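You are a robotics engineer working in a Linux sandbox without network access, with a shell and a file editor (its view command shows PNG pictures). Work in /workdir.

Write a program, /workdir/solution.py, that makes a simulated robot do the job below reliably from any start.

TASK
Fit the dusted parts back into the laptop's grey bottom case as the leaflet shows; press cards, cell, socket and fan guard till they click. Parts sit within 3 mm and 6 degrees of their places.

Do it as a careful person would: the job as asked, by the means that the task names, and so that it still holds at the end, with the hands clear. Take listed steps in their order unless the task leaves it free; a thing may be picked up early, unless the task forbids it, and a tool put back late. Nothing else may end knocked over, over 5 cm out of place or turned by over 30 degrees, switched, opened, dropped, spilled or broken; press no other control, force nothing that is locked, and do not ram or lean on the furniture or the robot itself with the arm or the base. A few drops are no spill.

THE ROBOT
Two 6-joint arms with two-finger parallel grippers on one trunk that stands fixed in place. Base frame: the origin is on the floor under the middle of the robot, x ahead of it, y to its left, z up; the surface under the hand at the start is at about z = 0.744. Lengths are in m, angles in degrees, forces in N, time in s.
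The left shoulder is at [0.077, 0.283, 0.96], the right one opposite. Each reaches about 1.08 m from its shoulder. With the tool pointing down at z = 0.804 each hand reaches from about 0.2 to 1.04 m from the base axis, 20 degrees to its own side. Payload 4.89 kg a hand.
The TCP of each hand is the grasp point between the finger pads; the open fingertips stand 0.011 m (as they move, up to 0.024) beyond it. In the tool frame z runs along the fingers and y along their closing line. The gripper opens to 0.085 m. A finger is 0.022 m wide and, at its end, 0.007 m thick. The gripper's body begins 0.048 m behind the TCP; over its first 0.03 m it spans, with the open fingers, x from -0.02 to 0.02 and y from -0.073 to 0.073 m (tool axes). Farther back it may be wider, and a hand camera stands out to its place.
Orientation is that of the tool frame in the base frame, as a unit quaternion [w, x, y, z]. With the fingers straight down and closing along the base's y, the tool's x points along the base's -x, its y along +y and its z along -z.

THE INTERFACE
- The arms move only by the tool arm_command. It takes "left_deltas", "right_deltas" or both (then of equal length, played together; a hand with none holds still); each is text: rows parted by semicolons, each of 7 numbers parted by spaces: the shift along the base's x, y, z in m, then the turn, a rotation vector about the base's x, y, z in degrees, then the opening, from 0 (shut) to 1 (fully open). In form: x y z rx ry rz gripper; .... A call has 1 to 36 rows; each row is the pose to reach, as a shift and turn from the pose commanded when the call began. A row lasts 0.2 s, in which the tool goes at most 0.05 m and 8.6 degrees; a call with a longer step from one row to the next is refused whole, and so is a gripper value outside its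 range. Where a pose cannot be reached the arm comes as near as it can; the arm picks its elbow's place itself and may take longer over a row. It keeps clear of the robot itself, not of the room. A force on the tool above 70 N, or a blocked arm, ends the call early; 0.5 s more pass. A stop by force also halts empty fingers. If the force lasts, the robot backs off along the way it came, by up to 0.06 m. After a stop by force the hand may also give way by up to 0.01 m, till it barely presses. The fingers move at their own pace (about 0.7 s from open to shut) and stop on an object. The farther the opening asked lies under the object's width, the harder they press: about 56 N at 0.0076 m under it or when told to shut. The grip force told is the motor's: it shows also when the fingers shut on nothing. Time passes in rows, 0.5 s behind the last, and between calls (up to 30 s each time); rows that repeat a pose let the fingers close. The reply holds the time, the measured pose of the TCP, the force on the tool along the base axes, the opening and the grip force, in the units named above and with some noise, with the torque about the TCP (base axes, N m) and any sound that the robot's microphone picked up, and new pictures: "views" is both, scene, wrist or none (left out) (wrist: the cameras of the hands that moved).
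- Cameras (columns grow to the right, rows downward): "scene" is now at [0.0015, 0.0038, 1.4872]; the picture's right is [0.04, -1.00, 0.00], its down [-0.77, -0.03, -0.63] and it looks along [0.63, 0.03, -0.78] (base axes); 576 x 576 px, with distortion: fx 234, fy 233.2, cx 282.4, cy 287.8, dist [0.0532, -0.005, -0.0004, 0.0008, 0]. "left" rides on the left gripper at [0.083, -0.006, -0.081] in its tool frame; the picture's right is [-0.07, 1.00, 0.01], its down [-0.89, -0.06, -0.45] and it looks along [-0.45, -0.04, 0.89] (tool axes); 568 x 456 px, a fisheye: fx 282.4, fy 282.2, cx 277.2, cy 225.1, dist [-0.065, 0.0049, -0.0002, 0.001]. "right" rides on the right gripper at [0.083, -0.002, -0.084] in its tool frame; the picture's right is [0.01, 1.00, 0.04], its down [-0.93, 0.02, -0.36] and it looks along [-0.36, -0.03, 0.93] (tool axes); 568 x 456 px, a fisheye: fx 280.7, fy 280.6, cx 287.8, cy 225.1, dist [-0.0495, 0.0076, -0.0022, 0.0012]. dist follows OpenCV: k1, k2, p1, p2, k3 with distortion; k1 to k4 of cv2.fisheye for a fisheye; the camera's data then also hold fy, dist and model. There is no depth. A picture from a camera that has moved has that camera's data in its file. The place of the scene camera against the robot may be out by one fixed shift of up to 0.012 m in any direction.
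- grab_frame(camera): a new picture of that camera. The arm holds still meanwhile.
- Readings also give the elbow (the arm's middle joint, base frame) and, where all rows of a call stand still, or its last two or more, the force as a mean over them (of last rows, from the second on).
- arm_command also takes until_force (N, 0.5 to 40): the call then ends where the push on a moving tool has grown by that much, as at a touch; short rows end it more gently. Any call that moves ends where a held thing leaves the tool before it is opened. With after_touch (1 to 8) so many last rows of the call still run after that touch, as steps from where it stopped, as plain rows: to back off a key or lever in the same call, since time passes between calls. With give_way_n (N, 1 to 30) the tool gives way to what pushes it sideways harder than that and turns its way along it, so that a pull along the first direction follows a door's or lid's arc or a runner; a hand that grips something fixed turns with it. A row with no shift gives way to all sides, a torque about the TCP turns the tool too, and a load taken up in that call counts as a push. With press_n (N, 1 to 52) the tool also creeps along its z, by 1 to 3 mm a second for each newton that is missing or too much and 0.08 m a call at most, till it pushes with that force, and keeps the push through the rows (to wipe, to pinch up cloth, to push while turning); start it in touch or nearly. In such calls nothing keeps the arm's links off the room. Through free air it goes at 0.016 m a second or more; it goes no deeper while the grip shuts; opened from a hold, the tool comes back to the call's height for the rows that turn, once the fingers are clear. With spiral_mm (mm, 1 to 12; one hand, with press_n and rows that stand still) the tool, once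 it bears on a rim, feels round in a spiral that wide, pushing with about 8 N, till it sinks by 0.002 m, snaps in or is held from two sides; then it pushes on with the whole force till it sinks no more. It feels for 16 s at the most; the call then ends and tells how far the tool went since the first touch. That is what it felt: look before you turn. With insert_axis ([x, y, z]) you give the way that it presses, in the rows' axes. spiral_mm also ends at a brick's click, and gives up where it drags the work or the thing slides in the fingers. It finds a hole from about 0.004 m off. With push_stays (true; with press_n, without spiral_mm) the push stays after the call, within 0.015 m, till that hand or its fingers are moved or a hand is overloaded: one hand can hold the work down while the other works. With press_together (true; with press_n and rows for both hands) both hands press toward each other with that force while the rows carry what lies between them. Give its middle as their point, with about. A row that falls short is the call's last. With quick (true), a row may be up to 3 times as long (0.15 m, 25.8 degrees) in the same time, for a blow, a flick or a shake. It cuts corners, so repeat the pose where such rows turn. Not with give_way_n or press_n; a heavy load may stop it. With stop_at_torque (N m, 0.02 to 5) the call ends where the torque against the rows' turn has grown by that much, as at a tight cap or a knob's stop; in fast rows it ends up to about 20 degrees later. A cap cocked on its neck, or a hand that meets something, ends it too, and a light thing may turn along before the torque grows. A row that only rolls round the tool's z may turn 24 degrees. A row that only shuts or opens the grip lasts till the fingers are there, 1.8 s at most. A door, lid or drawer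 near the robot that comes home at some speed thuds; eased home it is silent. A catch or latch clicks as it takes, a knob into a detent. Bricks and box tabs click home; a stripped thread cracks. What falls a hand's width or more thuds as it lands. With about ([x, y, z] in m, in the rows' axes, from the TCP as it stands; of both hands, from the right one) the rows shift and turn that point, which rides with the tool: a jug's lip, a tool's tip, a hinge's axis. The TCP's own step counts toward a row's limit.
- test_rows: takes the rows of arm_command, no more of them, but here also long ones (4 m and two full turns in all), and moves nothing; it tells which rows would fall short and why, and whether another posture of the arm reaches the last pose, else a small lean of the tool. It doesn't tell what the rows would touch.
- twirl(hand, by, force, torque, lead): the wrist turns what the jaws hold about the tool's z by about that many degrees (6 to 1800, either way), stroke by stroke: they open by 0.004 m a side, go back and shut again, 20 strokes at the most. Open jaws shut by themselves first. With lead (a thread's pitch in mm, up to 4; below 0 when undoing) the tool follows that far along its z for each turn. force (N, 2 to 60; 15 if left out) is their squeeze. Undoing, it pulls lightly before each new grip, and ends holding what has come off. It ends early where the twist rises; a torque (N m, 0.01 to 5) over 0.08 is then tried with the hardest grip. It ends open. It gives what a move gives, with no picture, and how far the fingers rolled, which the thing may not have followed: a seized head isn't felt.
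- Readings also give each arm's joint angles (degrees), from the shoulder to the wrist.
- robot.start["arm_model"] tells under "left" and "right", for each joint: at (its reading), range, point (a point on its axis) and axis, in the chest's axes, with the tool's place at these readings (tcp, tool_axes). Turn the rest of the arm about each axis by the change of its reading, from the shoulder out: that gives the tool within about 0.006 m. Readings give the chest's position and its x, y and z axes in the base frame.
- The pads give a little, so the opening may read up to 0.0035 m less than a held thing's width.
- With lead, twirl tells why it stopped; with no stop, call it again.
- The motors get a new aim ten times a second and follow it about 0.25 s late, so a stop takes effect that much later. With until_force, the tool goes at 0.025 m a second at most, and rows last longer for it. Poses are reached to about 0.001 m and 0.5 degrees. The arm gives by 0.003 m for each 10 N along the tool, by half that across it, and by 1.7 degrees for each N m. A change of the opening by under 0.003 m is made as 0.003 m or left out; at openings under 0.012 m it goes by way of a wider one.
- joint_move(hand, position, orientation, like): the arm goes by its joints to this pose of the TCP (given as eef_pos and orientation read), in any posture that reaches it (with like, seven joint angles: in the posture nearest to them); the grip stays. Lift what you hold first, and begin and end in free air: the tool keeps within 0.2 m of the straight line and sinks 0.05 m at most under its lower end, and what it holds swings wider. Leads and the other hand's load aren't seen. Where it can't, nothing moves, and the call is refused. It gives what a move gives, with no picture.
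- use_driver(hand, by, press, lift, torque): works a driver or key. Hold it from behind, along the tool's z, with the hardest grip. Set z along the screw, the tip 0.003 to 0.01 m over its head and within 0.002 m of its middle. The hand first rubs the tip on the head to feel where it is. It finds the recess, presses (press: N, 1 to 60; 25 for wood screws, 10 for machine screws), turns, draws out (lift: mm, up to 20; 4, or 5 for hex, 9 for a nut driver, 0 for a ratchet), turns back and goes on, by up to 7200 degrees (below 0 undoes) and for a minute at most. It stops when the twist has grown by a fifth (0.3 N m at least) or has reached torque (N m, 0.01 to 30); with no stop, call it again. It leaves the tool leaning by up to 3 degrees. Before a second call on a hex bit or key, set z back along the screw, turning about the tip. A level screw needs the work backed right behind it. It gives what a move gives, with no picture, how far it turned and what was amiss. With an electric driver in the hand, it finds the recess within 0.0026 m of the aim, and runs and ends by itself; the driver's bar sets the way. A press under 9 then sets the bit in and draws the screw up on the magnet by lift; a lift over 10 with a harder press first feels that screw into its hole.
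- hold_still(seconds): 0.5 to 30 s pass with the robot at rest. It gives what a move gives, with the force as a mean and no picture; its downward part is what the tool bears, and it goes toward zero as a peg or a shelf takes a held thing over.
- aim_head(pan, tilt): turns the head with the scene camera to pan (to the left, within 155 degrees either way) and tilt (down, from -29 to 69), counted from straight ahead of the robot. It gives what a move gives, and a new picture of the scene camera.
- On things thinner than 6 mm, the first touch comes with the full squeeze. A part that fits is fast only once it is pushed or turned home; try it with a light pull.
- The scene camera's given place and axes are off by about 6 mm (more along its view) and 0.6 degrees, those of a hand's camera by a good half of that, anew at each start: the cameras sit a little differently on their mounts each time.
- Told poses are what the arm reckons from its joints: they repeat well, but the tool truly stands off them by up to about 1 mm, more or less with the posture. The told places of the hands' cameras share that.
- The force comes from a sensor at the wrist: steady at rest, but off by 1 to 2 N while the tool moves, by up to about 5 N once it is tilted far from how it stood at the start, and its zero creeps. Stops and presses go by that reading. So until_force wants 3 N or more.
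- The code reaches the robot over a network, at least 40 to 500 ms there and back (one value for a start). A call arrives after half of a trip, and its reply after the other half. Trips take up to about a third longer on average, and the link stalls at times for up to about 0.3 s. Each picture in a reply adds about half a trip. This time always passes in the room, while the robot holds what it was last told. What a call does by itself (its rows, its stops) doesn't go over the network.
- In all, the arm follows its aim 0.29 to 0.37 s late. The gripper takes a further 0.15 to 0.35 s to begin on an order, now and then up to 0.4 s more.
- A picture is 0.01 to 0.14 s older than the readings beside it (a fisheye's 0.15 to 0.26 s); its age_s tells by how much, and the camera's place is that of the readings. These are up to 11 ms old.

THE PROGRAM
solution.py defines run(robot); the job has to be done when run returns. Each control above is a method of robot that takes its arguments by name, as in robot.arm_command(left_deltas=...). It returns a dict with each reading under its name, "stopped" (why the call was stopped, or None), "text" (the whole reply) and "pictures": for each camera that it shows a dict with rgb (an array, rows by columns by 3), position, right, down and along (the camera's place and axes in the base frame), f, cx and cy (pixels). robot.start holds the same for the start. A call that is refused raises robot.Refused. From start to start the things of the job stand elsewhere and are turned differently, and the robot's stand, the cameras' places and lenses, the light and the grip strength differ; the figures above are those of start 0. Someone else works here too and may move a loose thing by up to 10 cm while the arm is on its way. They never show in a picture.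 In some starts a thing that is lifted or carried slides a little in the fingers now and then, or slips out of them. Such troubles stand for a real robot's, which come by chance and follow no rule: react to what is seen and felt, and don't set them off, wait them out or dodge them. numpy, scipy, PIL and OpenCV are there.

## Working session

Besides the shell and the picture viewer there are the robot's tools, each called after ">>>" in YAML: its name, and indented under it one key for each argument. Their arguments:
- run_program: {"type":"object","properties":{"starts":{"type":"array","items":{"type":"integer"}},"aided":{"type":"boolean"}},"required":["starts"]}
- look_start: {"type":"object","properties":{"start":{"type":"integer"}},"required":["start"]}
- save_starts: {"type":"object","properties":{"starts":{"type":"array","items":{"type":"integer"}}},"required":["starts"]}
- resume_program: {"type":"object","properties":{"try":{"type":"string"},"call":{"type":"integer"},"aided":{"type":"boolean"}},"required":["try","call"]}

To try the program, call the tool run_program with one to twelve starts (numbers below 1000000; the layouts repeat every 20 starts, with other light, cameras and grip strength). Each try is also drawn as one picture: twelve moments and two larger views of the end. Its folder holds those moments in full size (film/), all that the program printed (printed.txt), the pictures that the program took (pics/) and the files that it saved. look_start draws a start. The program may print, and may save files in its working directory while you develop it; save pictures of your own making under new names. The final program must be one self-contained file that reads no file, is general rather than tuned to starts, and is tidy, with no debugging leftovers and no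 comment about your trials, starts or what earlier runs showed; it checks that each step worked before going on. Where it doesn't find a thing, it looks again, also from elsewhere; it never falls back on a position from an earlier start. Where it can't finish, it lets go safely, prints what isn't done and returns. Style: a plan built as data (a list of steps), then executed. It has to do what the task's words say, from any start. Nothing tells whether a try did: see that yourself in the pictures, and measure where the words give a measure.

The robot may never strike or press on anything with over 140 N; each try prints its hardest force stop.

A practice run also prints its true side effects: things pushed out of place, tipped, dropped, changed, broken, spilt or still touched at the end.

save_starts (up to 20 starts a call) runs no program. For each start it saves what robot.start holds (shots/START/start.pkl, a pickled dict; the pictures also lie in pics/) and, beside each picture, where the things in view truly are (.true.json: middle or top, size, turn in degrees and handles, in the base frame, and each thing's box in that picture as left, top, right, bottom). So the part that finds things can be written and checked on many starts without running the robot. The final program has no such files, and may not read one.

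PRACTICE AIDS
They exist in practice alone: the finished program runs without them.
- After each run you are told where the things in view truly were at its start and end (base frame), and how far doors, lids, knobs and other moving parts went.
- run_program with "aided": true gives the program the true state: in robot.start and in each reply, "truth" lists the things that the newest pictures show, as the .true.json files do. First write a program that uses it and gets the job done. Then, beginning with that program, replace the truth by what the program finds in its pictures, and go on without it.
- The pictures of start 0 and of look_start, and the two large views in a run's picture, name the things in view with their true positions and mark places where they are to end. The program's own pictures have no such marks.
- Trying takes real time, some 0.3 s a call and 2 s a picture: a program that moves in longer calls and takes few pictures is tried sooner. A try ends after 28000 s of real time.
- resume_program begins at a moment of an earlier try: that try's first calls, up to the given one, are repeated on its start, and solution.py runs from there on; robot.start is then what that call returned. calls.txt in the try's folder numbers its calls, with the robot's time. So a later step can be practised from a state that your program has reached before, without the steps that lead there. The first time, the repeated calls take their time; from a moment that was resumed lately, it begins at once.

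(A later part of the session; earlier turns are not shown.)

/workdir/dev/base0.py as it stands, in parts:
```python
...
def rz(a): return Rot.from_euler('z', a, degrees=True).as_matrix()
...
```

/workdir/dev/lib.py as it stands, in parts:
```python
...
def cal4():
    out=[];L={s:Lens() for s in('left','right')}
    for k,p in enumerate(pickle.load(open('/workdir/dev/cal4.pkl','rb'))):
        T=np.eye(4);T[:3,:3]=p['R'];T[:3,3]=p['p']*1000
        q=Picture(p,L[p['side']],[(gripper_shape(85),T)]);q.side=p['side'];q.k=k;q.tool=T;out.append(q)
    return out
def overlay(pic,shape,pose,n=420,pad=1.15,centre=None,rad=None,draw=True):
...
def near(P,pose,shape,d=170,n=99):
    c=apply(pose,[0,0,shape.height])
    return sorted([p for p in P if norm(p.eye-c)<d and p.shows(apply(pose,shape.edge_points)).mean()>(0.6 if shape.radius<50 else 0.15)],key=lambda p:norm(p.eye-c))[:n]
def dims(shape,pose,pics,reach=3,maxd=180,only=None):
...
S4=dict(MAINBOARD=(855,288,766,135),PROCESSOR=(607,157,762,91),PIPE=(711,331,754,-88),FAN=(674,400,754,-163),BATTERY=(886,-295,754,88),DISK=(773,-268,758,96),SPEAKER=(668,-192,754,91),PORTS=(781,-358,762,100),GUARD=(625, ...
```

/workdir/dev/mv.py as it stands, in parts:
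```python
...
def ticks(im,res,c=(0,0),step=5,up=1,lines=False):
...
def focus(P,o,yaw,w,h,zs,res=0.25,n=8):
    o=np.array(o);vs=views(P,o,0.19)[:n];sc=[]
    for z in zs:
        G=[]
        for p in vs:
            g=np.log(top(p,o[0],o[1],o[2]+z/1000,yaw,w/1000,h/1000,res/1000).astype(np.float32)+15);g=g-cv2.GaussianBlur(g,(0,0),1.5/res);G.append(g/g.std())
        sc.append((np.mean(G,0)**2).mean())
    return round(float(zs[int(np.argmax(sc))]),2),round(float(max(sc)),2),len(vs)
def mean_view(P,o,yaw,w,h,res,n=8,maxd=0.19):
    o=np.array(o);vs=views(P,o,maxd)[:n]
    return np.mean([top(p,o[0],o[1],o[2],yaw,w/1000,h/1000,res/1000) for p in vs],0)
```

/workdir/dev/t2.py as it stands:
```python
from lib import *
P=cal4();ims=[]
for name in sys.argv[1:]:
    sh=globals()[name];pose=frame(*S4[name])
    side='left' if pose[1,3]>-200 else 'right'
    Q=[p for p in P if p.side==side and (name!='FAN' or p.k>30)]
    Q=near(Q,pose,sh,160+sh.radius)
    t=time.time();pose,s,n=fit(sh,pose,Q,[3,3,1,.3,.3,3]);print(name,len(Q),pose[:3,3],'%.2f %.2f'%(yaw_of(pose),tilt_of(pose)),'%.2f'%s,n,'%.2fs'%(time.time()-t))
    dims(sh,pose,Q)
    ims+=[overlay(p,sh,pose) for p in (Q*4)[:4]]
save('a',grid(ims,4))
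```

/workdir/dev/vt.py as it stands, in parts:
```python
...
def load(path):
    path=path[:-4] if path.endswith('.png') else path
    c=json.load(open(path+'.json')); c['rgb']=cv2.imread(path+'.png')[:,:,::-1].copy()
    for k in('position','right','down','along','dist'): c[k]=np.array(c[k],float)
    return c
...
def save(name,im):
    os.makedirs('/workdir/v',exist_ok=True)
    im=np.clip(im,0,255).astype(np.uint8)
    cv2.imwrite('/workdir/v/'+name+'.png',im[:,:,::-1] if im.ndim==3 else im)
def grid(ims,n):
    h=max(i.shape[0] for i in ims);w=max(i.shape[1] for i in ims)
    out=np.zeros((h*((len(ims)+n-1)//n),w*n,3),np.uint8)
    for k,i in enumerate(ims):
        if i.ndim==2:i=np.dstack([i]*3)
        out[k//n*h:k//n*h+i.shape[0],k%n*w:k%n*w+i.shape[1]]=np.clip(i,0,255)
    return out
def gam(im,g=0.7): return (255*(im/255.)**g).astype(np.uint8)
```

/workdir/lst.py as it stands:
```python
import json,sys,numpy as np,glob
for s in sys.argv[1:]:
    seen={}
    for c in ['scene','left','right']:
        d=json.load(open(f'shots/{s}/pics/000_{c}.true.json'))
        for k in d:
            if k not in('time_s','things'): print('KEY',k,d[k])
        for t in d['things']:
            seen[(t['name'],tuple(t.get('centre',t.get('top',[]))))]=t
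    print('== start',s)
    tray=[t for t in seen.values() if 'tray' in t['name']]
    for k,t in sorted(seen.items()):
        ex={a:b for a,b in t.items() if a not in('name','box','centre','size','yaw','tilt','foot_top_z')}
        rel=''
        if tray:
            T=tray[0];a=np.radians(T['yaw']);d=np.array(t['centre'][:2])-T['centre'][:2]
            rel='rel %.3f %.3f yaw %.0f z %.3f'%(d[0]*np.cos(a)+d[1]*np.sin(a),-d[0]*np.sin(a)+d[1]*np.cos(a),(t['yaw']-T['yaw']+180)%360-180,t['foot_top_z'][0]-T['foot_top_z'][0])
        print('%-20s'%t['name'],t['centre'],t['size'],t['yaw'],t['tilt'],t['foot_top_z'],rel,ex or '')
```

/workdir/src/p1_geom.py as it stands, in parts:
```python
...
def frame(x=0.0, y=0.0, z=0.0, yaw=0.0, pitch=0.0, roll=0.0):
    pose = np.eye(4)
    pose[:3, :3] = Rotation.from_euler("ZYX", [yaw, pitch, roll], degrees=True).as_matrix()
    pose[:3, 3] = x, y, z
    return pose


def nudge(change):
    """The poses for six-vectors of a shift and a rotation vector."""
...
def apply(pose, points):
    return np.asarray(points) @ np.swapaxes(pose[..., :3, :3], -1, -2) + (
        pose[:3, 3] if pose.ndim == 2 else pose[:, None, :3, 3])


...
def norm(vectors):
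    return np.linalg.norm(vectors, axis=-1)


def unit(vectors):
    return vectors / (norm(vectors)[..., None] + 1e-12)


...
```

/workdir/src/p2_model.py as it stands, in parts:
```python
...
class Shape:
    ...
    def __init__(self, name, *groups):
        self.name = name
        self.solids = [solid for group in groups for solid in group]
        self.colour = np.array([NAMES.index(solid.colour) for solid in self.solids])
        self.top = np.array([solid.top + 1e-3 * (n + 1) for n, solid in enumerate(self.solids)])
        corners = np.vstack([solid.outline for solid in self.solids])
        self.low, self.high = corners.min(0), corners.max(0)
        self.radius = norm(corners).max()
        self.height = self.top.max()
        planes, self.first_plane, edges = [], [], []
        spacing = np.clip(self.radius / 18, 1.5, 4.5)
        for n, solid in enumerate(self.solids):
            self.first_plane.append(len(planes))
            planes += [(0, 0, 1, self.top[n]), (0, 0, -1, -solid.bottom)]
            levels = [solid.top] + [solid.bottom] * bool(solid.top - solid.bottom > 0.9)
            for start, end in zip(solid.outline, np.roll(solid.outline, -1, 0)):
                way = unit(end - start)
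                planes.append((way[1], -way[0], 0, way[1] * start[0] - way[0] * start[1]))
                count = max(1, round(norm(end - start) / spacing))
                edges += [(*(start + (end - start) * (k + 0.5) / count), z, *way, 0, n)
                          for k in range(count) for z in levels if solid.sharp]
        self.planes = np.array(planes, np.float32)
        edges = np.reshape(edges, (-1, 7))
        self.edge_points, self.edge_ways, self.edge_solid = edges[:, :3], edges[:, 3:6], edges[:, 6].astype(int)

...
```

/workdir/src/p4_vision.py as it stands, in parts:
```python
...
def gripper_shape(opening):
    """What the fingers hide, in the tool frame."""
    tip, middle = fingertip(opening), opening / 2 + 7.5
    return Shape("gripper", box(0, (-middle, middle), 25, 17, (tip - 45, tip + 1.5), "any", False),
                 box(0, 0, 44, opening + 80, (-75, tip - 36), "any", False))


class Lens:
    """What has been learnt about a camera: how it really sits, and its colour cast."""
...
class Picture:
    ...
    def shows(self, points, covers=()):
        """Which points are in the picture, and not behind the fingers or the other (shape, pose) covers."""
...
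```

View /workdir/v/b.png

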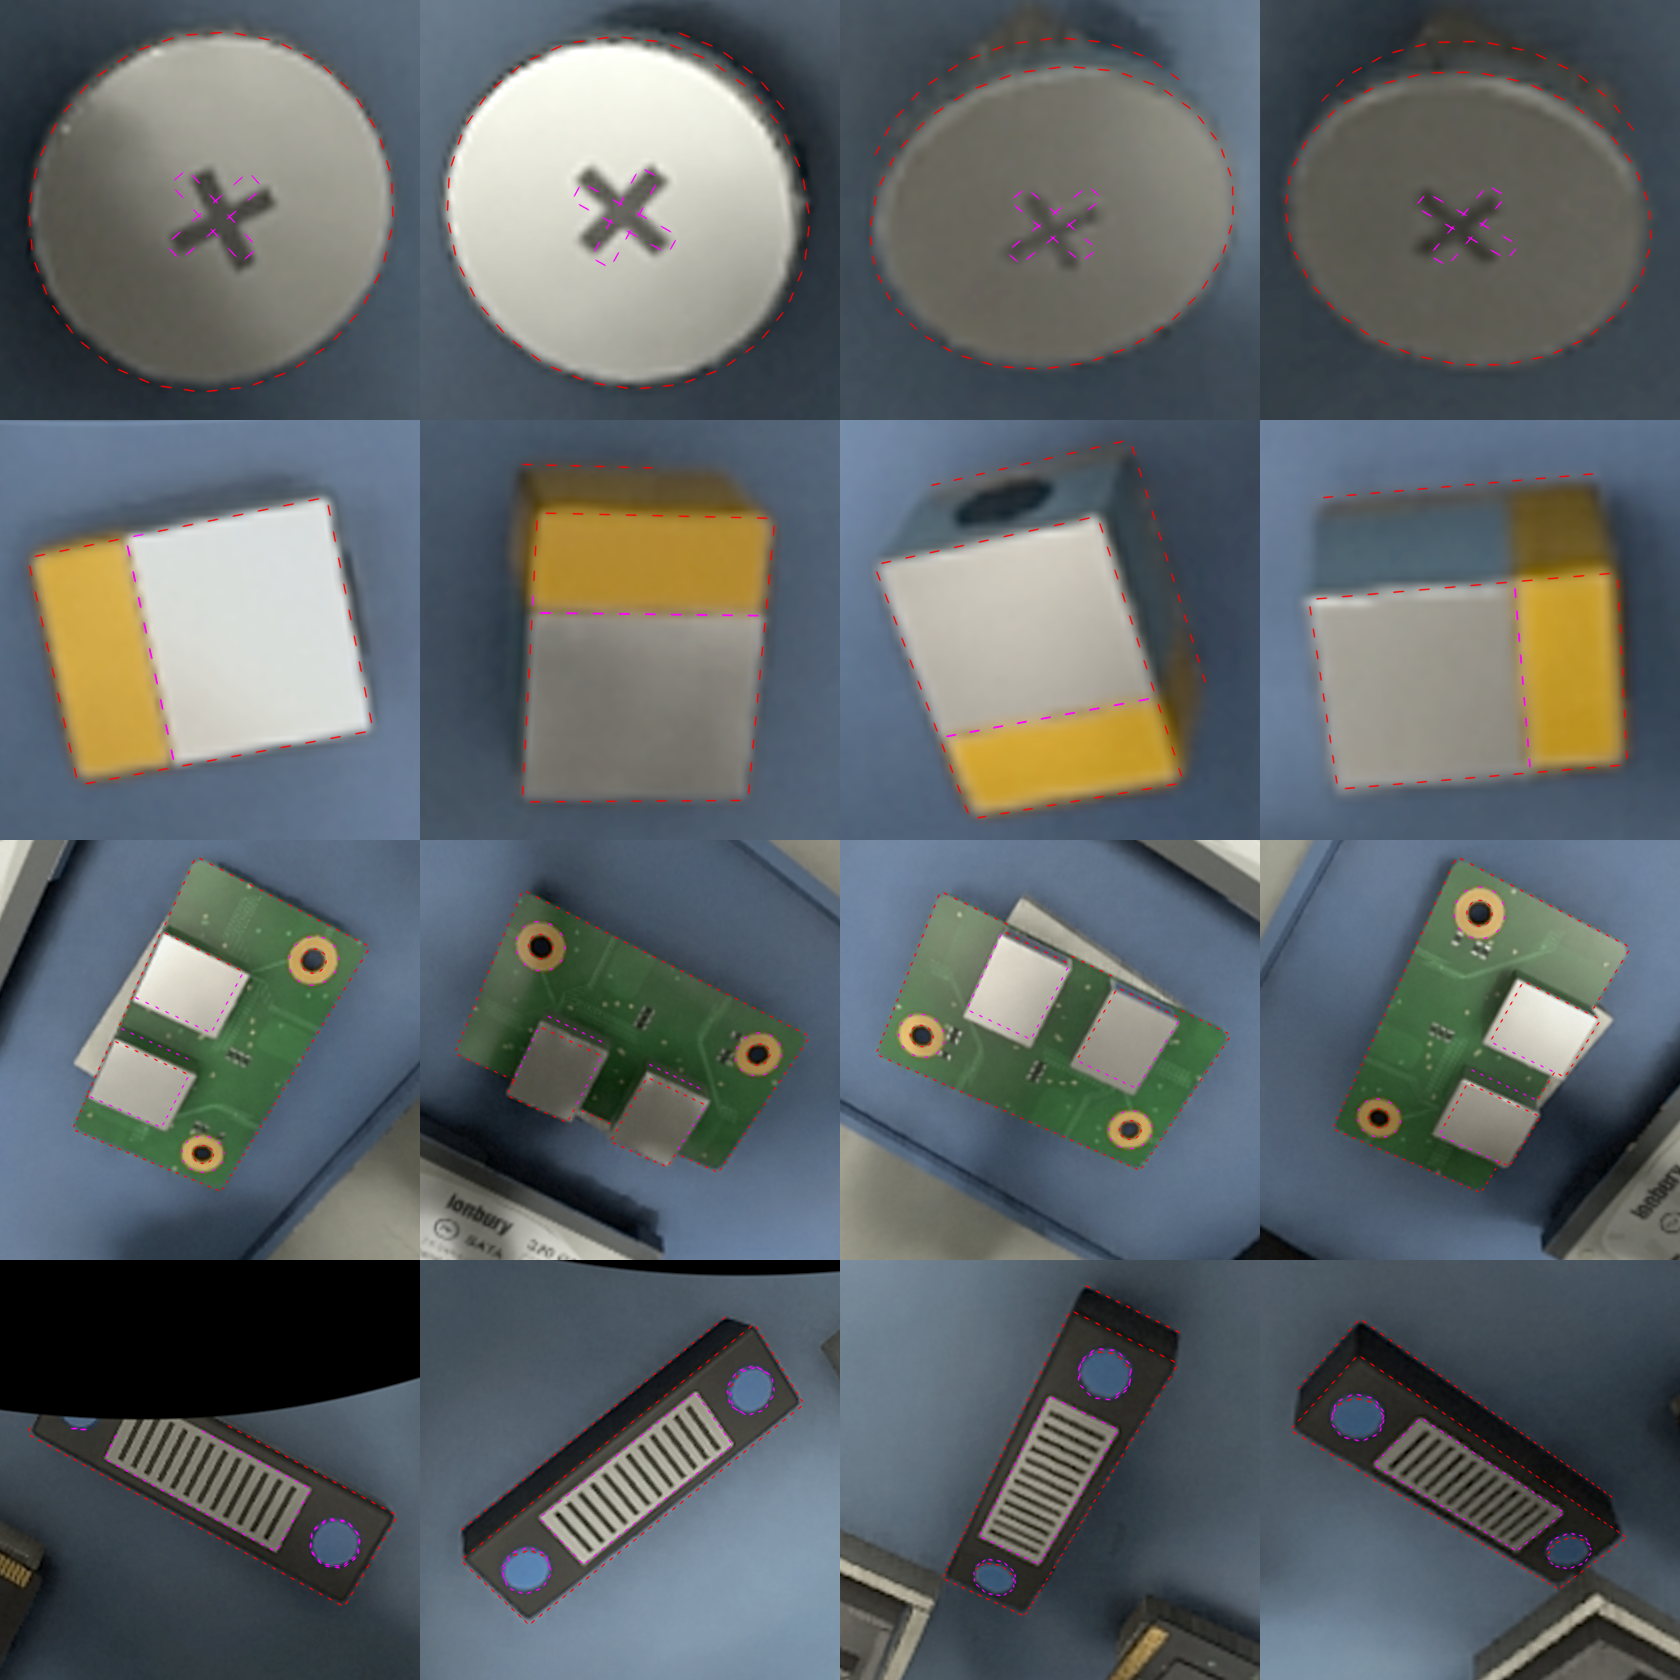

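View /workdir/v/a.png

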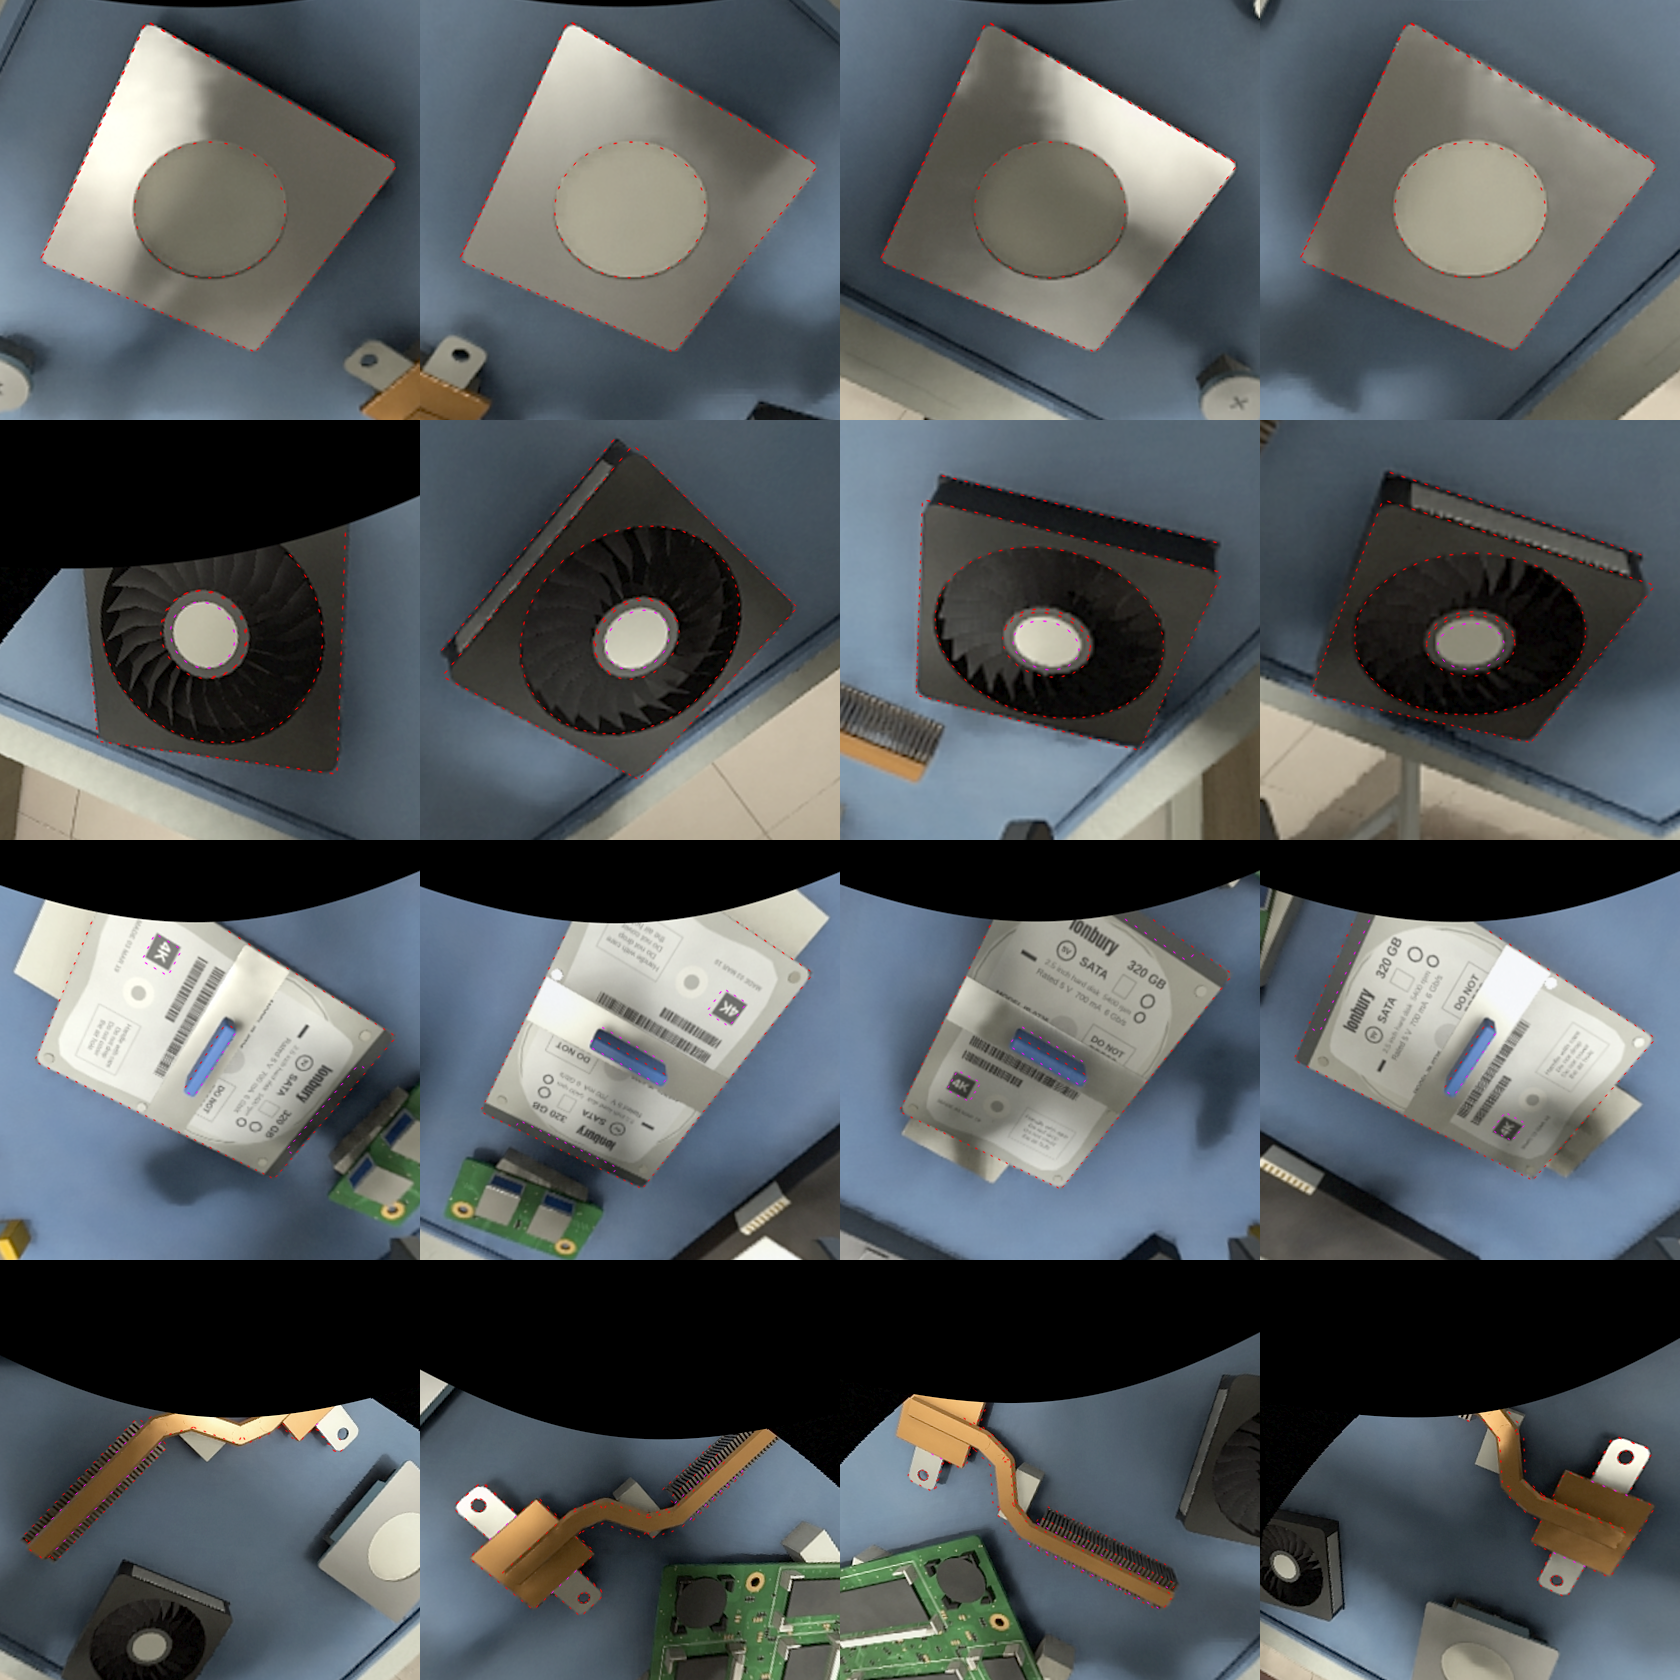

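```bash
cd /workdir/src; python - <<'E'
import re
s=open('p2_model.py').read()
s=s.replace('''            levels = [solid.top] + [solid.bottom] * bool(solid.top - solid.bottom > 0.9)
''','')
s=s.replace('''/ count), z, *way, 0, n)
                          for k in range(count) for z in levels if solid.sharp]''','''/ count), solid.top, *way, 0, n)
                          for k in range(count) if solid.sharp]''')
open('p2_model.py','w').write(s)
E
cd ../dev; cat > t3.py <<'E'
from lib import *
P=cal4();ims=[]
for sh,pose,c,r in ((GUARD,frame(624.7,292.08,761.3,-81.06),[0,0,3],42),(PIPE,frame(710.89,329.69,754.2,-88.18),[40,0,8],36),(PIPE,frame(710.89,329.69,754.2,-88.18),[-30,25,8],40)):
    C=apply(pose,c)
    Q=[p for p in P if p.side=='left' and norm(p.eye-C)<230 and p.shows(C[None]+np.array([[20,20,0],[-20,20,0],[20,-20,0],[-20,-20,0]])).all()]
    Q=sorted(Q,key=lambda p:unit(p.eye-C)[2])[:4]
    for p in Q:
        im=overlay(p,sh,pose,centre=c,rad=r,pad=1);cv2.putText(im,str(np.int32(apply(inv(pose),p.eye))),(5,15),0,.5,(255,255,0));ims.append(im[:340])
save('a',grid(ims,4))
E
python t3.py; cat > t4.py <<'E'
from mv import *
P=[p for p in pickle.load(open('cal4.pkl','rb')) if p['side']=='left']
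o=np.array([.71089,.32969,.7542]);R=rz(-88.18)
for n,c,w,h in(('pipe end',(-60,25),8,9),('bend',(14,11),16,14),('on plate',(52,-1),16,11),('plate',(58,11),10,10),('tab',(46,26),16,14),('fins',(-30,31),30,2)):
    print(n,focus(P,o+R@np.r_[c,0]/1000,-88.18,w,h,np.arange(6,17,.1)))
im=mean_view(P,o+R@[0.012,0.012,0.0135],-88.18,110,44,0.1,n=6)
save('b',ticks(gam(im),0.1,(12,12)))
E
python t4.py
```

```text
pipe end (12.0, 0.53, 8)
bend (12.1, 0.5, 8)
on plate (13.3, 0.29, 8)
plate (10.1, 0.66, 8)
tab (9.7, 0.86, 8)
fins (10.6, 0.58, 8)
```

View /workdir/v/a.png

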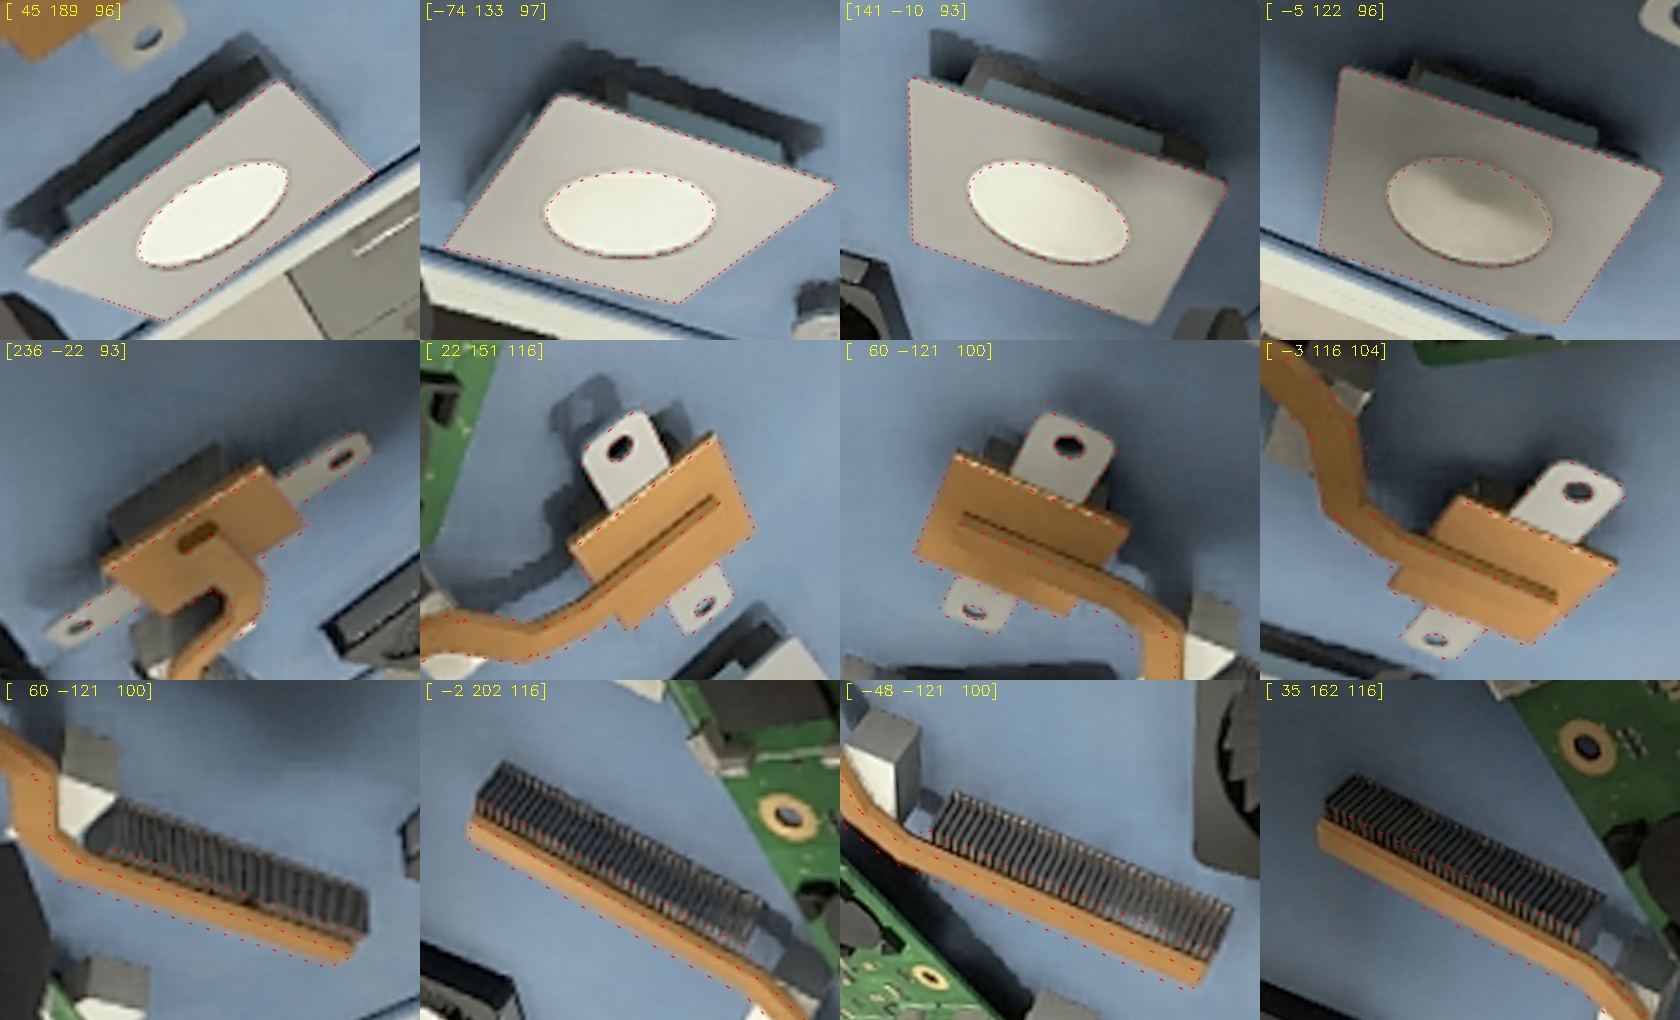

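View /workdir/v/b.png

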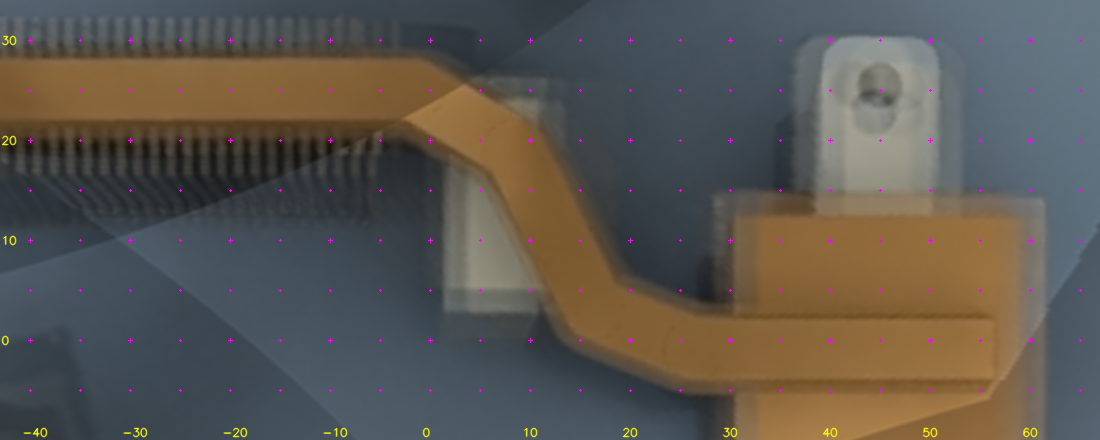

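```bash
cd /workdir/dev; python t2.py MAINBOARD BATTERY 2>&1 | cut -c1-82,125-; cat > t3.py <<'E'
from lib import *
P=cal4();ims=[]
Q=[p for p in P if p.side=='left'];sh=MAINBOARD
pose,s,n=fit(sh,frame(*S4['MAINBOARD']),near(Q,frame(*S4['MAINBOARD']),sh,200),[3,3,1,.3,.3,3])
for c in ([-55,22,3],[-55,-30,3],[55,30,3],[60,-25,3]):
    C=apply(pose,c);r=42
    R=sorted([p for p in Q if p.shows(C[None]+np.array([[25,25,0],[-25,25,0],[25,-25,0],[-25,-25,0]])).all()],key=lambda p:norm(p.eye-C))
    ims+=[overlay(p,sh,pose,n=560,centre=c,rad=r,pad=1)[40:-40] for p in (R[0],R[2],R[5])]
save('b',grid(ims,3))
E
python t3.py
```

```text
MAINBOARD 33 [854.72 288.05 765.84] 135.05 0.16 0.59 9553 0.80s
   0 green  box  c    0.10    0.33  size 190.11 110.19  z  0.00  1.44 | d [ 0.1   55/0.00
   1 gold   disc c  -87.06   46.88  size   8.98   8.93  z  1.60  1.65 | d [-0.06 -3/0.00
   2 any    disc c  -87.08   46.88  size   4.24   4.25  z  1.60  1.60 | d [-0.08 -1/0.00
   3 gold   disc c   87.07   12.80  size   9.03   8.94  z  1.60  1.45 | d [ 0.07 -8/0.00
   4 any    disc c   87.11   12.83  size   4.31   4.28  z  1.60  1.45 | d [ 0.11 -9/0.00
   5 gold   disc c  -49.59  -48.92  size   9.00   8.90  z  1.60  1.57 | d [-0.59  0/0.00
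   6 any    disc c  -49.60  -48.91  size   4.41   4.32  z  1.60  1.59 | d [-0.6   3/0.00
   7 white  box  c  -54.99   22.09  size  35.86  35.84  z  1.60  3.62 | d [ 0.01  9/0.00
   8 gold   disc c  -55.09   48.08  size   6.64   6.73  z  1.60  7.67 | d [-0.09  9/0.00
   9 gold   disc c  -54.84   -3.90  size   6.71   6.67  z  1.60  7.65 | d [ 0.16  7/0.00
  10 steel  disc c  -55.09   48.01  size   3.41   3.29  z  6.00 13.38 | d [-0.09  2/0.00
  11 steel  disc c  -54.91   -4.00  size   2.81   3.18  z  6.00 13.69 | d [ 0.09  1/0.00
  12 dark   box  c   22.01   32.54  size  63.38  23.73  z  1.60  3.57 | d [ 0.01  8/0.00
  13 dark   box  c   22.27  -23.46  size  63.32  23.76  z  1.60  3.62 | d [ 0.27  9/0.00
  14 dark   box  c  -71.66  -31.93  size  25.73  20.74  z  1.60  3.74 | d [-0.16 -4/0.00
  15 dark   box  c   79.27  -23.17  size  17.76  35.68  z  1.60  3.56 | d [-0.23 -4/0.00
  16 dark   disc c   79.04   37.86  size  22.70  22.63  z  1.60  3.09 | d [-0.46 -3/0.00
  17 white  box  c   22.35   15.13  size  58.08   3.99  z  1.60  4.14 | d [-0.15 -4/0.00
  18 white  box  c   22.64  -40.85  size  57.93   4.01  z  1.60  4.22 | d [ 0.14 -5/0.00
  19 white  box  c  -71.69  -47.88  size  19.88   4.01  z  1.60  4.28 | d [-0.19  9/0.00
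  20 white  box  c   79.37  -46.52  size  11.92   4.03  z  1.60  4.18 | d [-0.13 -/0.00
  21 grey   box  c  -31.70  -29.78  size  18.22  26.16  z  1.60 12.18 | d [-0.2  -9/0.00
BATTERY 15 [ 885.25 -296.07  752.87] 88.19 0.19 0.63 1590 0.18s
   0 black  box  c    0.92   -0.11  size 199.62  53.64  z  0.00 11.42 | d [ 0.92 -6/0.00
   1 white  box  c  -47.12   -2.04  size  80.23  36.29  z 12.00 12.21 | d [-0.12 -5/0.00
   2 light  box  c    0.86   24.92  size  24.15   4.65  z 12.00 12.25 | d [0.86 0.
```

View /workdir/v/b.png

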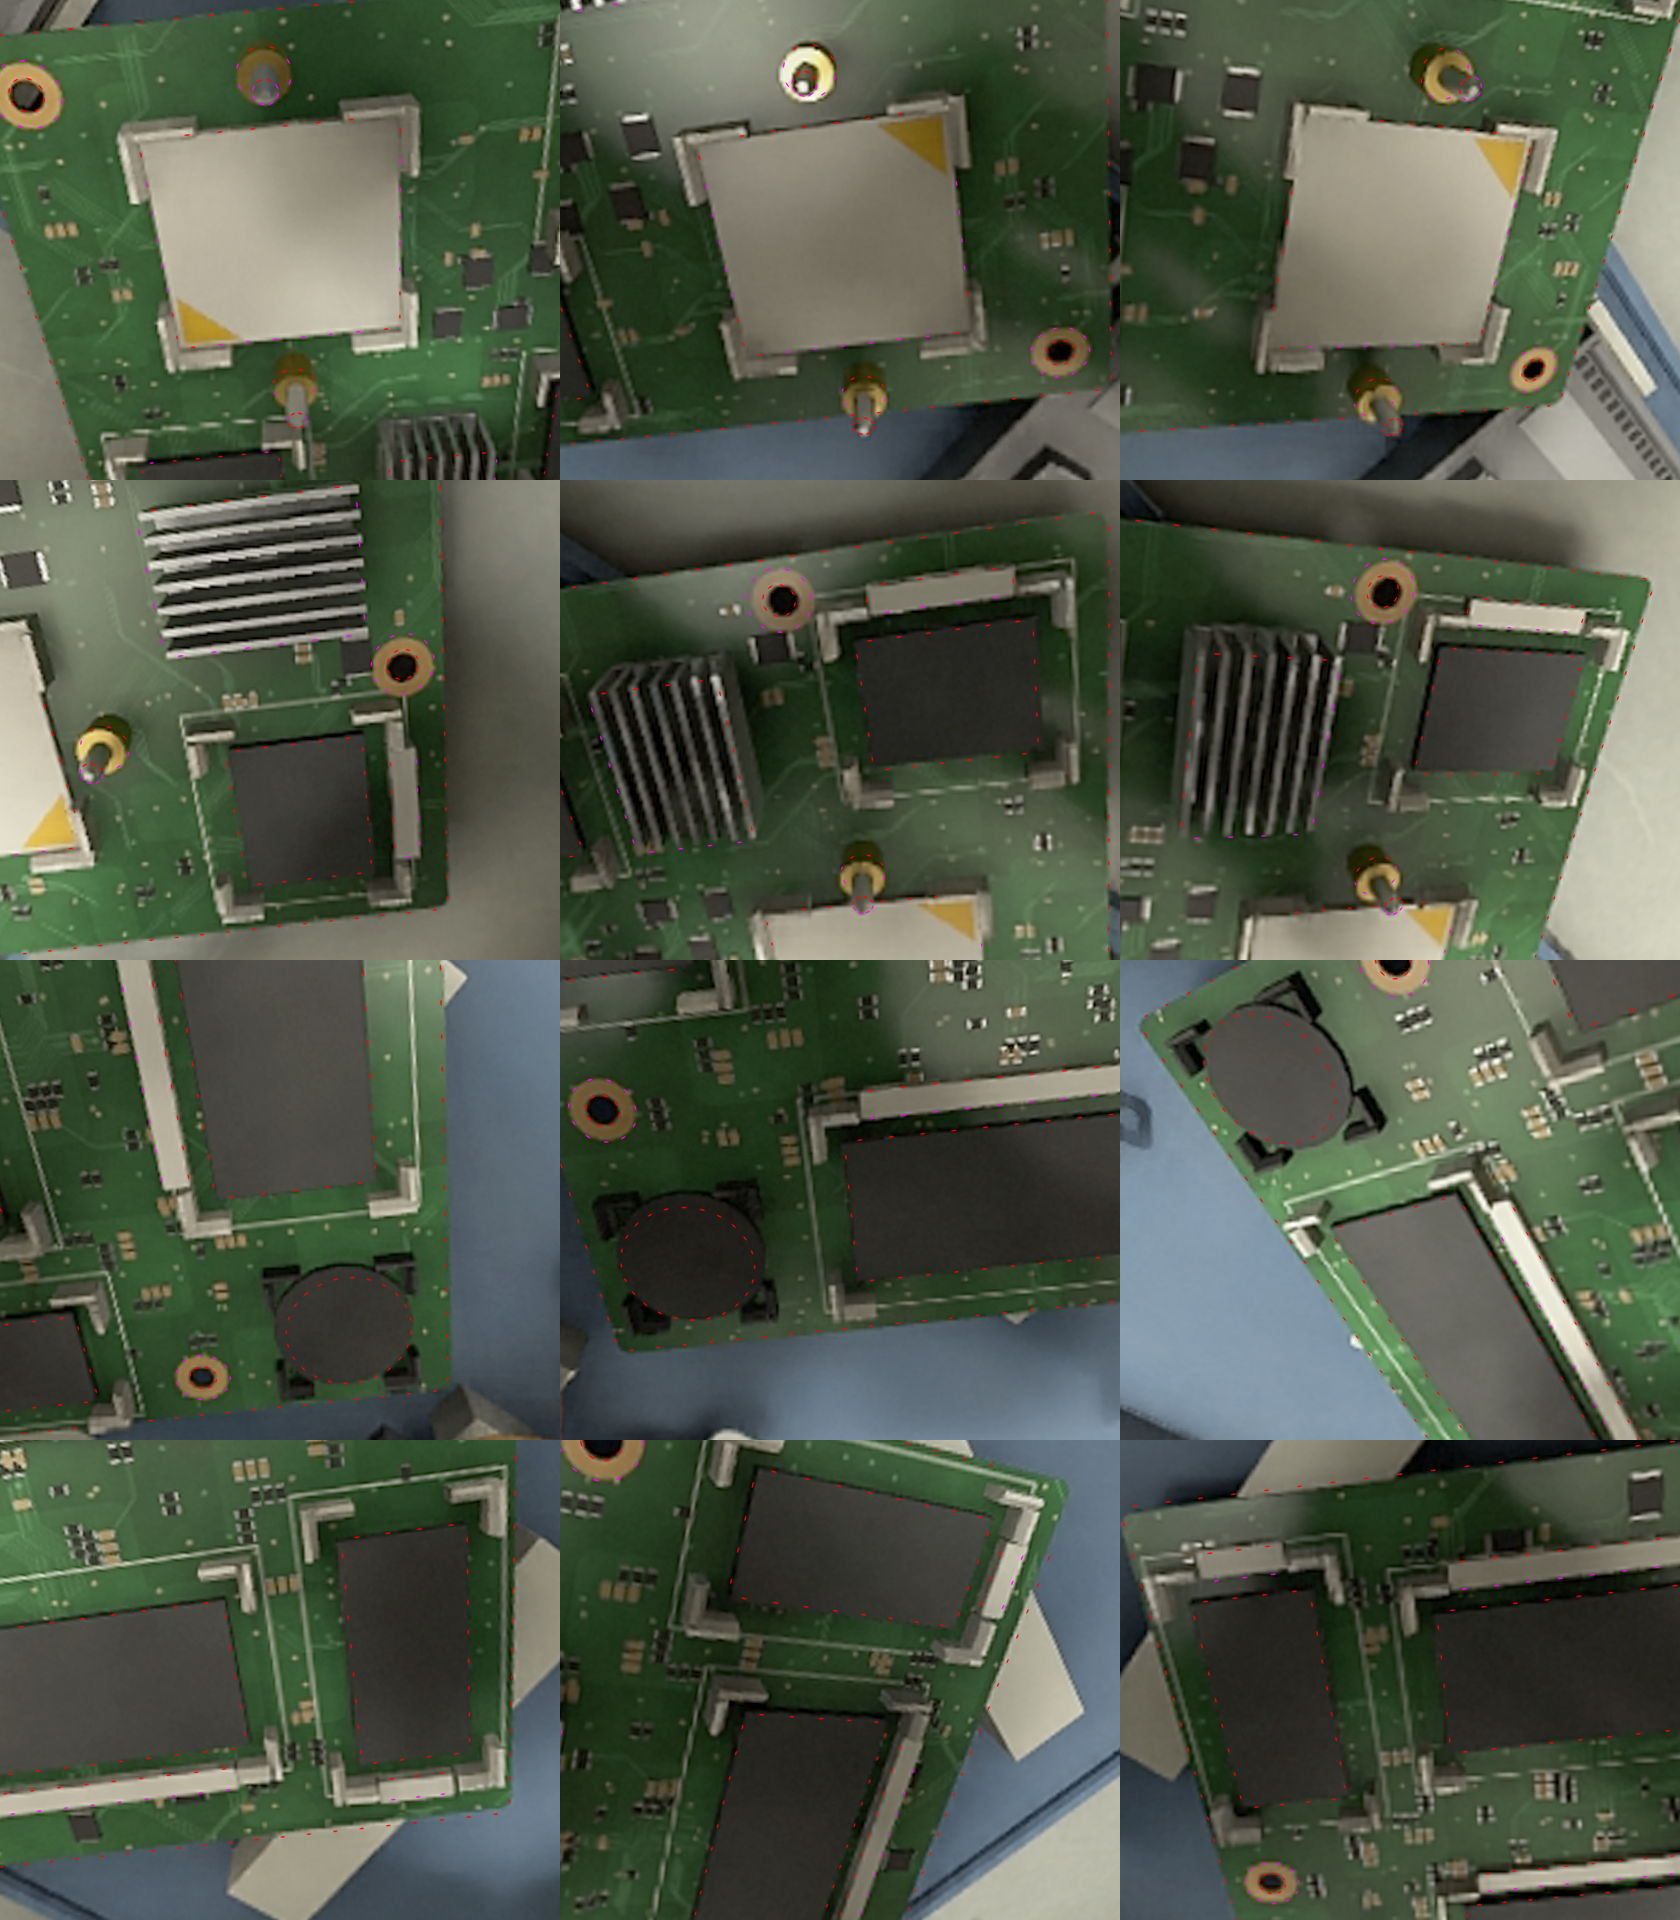

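```bash
cd /workdir/dev; python ../lst.py 7 2>/dev/null | grep mainb; cd ..; python lst.py 7 | grep mainb; cd dev; cat > t3.py <<'E'
from lib import *
L=Lens();Q=[]
for p in pickle.load(open('cal7.pkl','rb')):
    T=np.eye(4);T[:3,:3]=p['R'];T[:3,3]=p['p']*1000
    Q.append(Picture(p,L,[(gripper_shape(85),T)]))
t=[t for c in('scene','left') for t in json.load(open(f'../shots/7/pics/000_{c}.true.json'))['things'] if 'mainb' in t['name']][0]
sh=MAINBOARD;best=(0,None)
for a in range(0,360,45):
    pose=frame(*(np.array(t['centre'])*1000),t['yaw'])@nudge([0,0,0,t['tilt']*np.cos(np.radians(a)),t['tilt']*np.sin(np.radians(a)),0])@frame(z=-7.5)
    pose,s,n=fit(sh,pose,Q[::5],[3,3,3,3,3,3],10)
    if s>best[0]:best=(s,pose)
pose,s,n=fit(sh,best[1],Q,[3,3,3,3,3,3]);print(s,n)
dims(sh,pose,Q,reach=8,maxd=220)
save('a',grid([overlay(p,sh,pose,n=800,pad=1) for p in (Q[0],Q[8])],2))
E
python t3.py | cut -c1-130
```

```text
dusted mainboard     [0.82, 0.325, 0.775] [0.19, 0.11, 0.015] 98.0 0 [0.768, 0.783]  
0.559086206157308 13420
   0 green  box  c    0.12    0.46  size 188.33 109.05  z  0.00  2.30 | d [ 0.12  0.46 -1.67 -0.95  0.    0.7 ] n 3155 ag 0.57/0.0
   1 gold   disc c  -85.89   46.71  size   8.93   8.78  z  1.60  2.62 | d [ 1.11 -0.29 -0.37 -0.52  0.    1.02] n 267 ag 0.93/0.00
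   2 any    disc c  -85.95   46.70  size   4.25   4.08  z  1.60  2.60 | d [ 1.05 -0.3  -0.35 -0.52  0.    1.  ] n 197 ag 0.85/0.00
   3 gold   disc c   86.48   12.77  size   8.97   8.78  z  1.60  2.05 | d [-0.52 -0.23 -0.33 -0.52  0.    0.45] n 299 ag 0.87/0.00
   4 any    disc c   86.75   13.06  size   3.85   4.56  z  1.60  0.85 | d [-0.25  0.06 -0.75 -0.04  0.   -0.75] n 216 ag 0.41/0.00
   5 gold   disc c  -48.92  -48.16  size   8.81   8.72  z  1.60  2.92 | d [ 0.08  0.84 -0.49 -0.58  0.    1.32] n 274 ag 0.86/0.00
   6 any    disc c  -48.95  -48.16  size   4.14   4.11  z  1.60  2.95 | d [ 0.05  0.84 -0.46 -0.49  0.    1.35] n 209 ag 0.72/0.00
   7 white  box  c  -54.15   22.11  size  35.57  35.52  z  1.60  4.59 | d [ 0.85  0.11 -0.43 -0.48  0.    0.99] n 766 ag 0.74/0.00
   8 gold   disc c  -54.24   47.85  size   6.72   6.65  z  1.60  8.53 | d [ 0.76 -0.15 -0.28 -0.35  0.    2.53] n 182 ag 0.85/0.00
   9 gold   disc c  -54.05   -3.61  size   6.64   6.65  z  1.60  8.74 | d [ 0.95  0.39 -0.36 -0.35  0.    2.74] n 186 ag 0.84/0.00
  10 steel  disc c  -54.16   47.86  size   1.33   1.24  z  6.00 15.97 | d [ 0.84 -0.14 -1.67 -1.76  0.    1.97] n 224 ag 0.62/0.00
  11 steel  disc c  -54.01   -3.43  size   1.39   1.32  z  6.00 16.05 | d [ 0.99  0.57 -1.61 -1.68  0.    2.05] n 224 ag 0.51/0.00
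  12 dark   box  c   21.96   30.64  size  62.86  27.15  z  1.60  4.48 | d [-0.04 -1.86 -0.14  3.15  0.    0.88] n 1080 ag 0.58/0.0
  13 dark   box  c   23.58  -24.80  size  65.34  27.19  z  1.60  5.03 | d [ 1.58 -1.3   2.34  3.19  0.    1.43] n 1074 ag 0.56/0.0
  14 dark   box  c  -72.42  -32.94  size  28.91  24.75  z  1.60  5.07 | d [-0.92 -1.44  3.91  3.75  0.    1.47] n 564 ag 0.48/0.00
  15 dark   box  c   80.24  -24.58  size  21.39  38.98  z  1.60  4.94 | d [ 0.74 -1.58  4.39  2.98  0.    1.34] n 632 ag 0.53/0.00
  16 dark   disc c   80.48   37.71  size  27.00  23.60  z  1.60  2.61 | d [ 0.98 -0.79  6.5   3.1   0.   -0.99] n 617 ag 0.38/0.00
  17 white  box  c   22.56   15.13  size  57.97   3.94  z  1.60  4.86 | d [ 0.06 -0.07 -0.03 -0.06  0.    0.76] n 764 ag 0.87/0.00
  18 white  box  c   22.88  -40.32  size  57.81   3.99  z  1.60  5.18 | d [ 0.38  0.38 -0.19 -0.01  0.    1.08] n 746 ag 0.83/0.00
  19 white  box  c  -70.82  -47.16  size  19.92   4.11  z  1.60  5.43 | d [ 0.68  0.84 -0.08  0.11  0.    1.33] n 166 ag 0.87/0.00
  20 white  box  c   78.99  -46.04  size  11.75   4.07  z  1.60  4.94 | d [-0.51 -0.04 -0.25  0.07  0.    0.84] n 138 ag 0.92/0.00
  21 grey   box  c  -32.54  -29.22  size  15.49  25.85  z  1.60 13.31 | d [-1.04  0.28 -2.51 -0.15  0.    0.81] n 560 ag 0.60/0.00
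```

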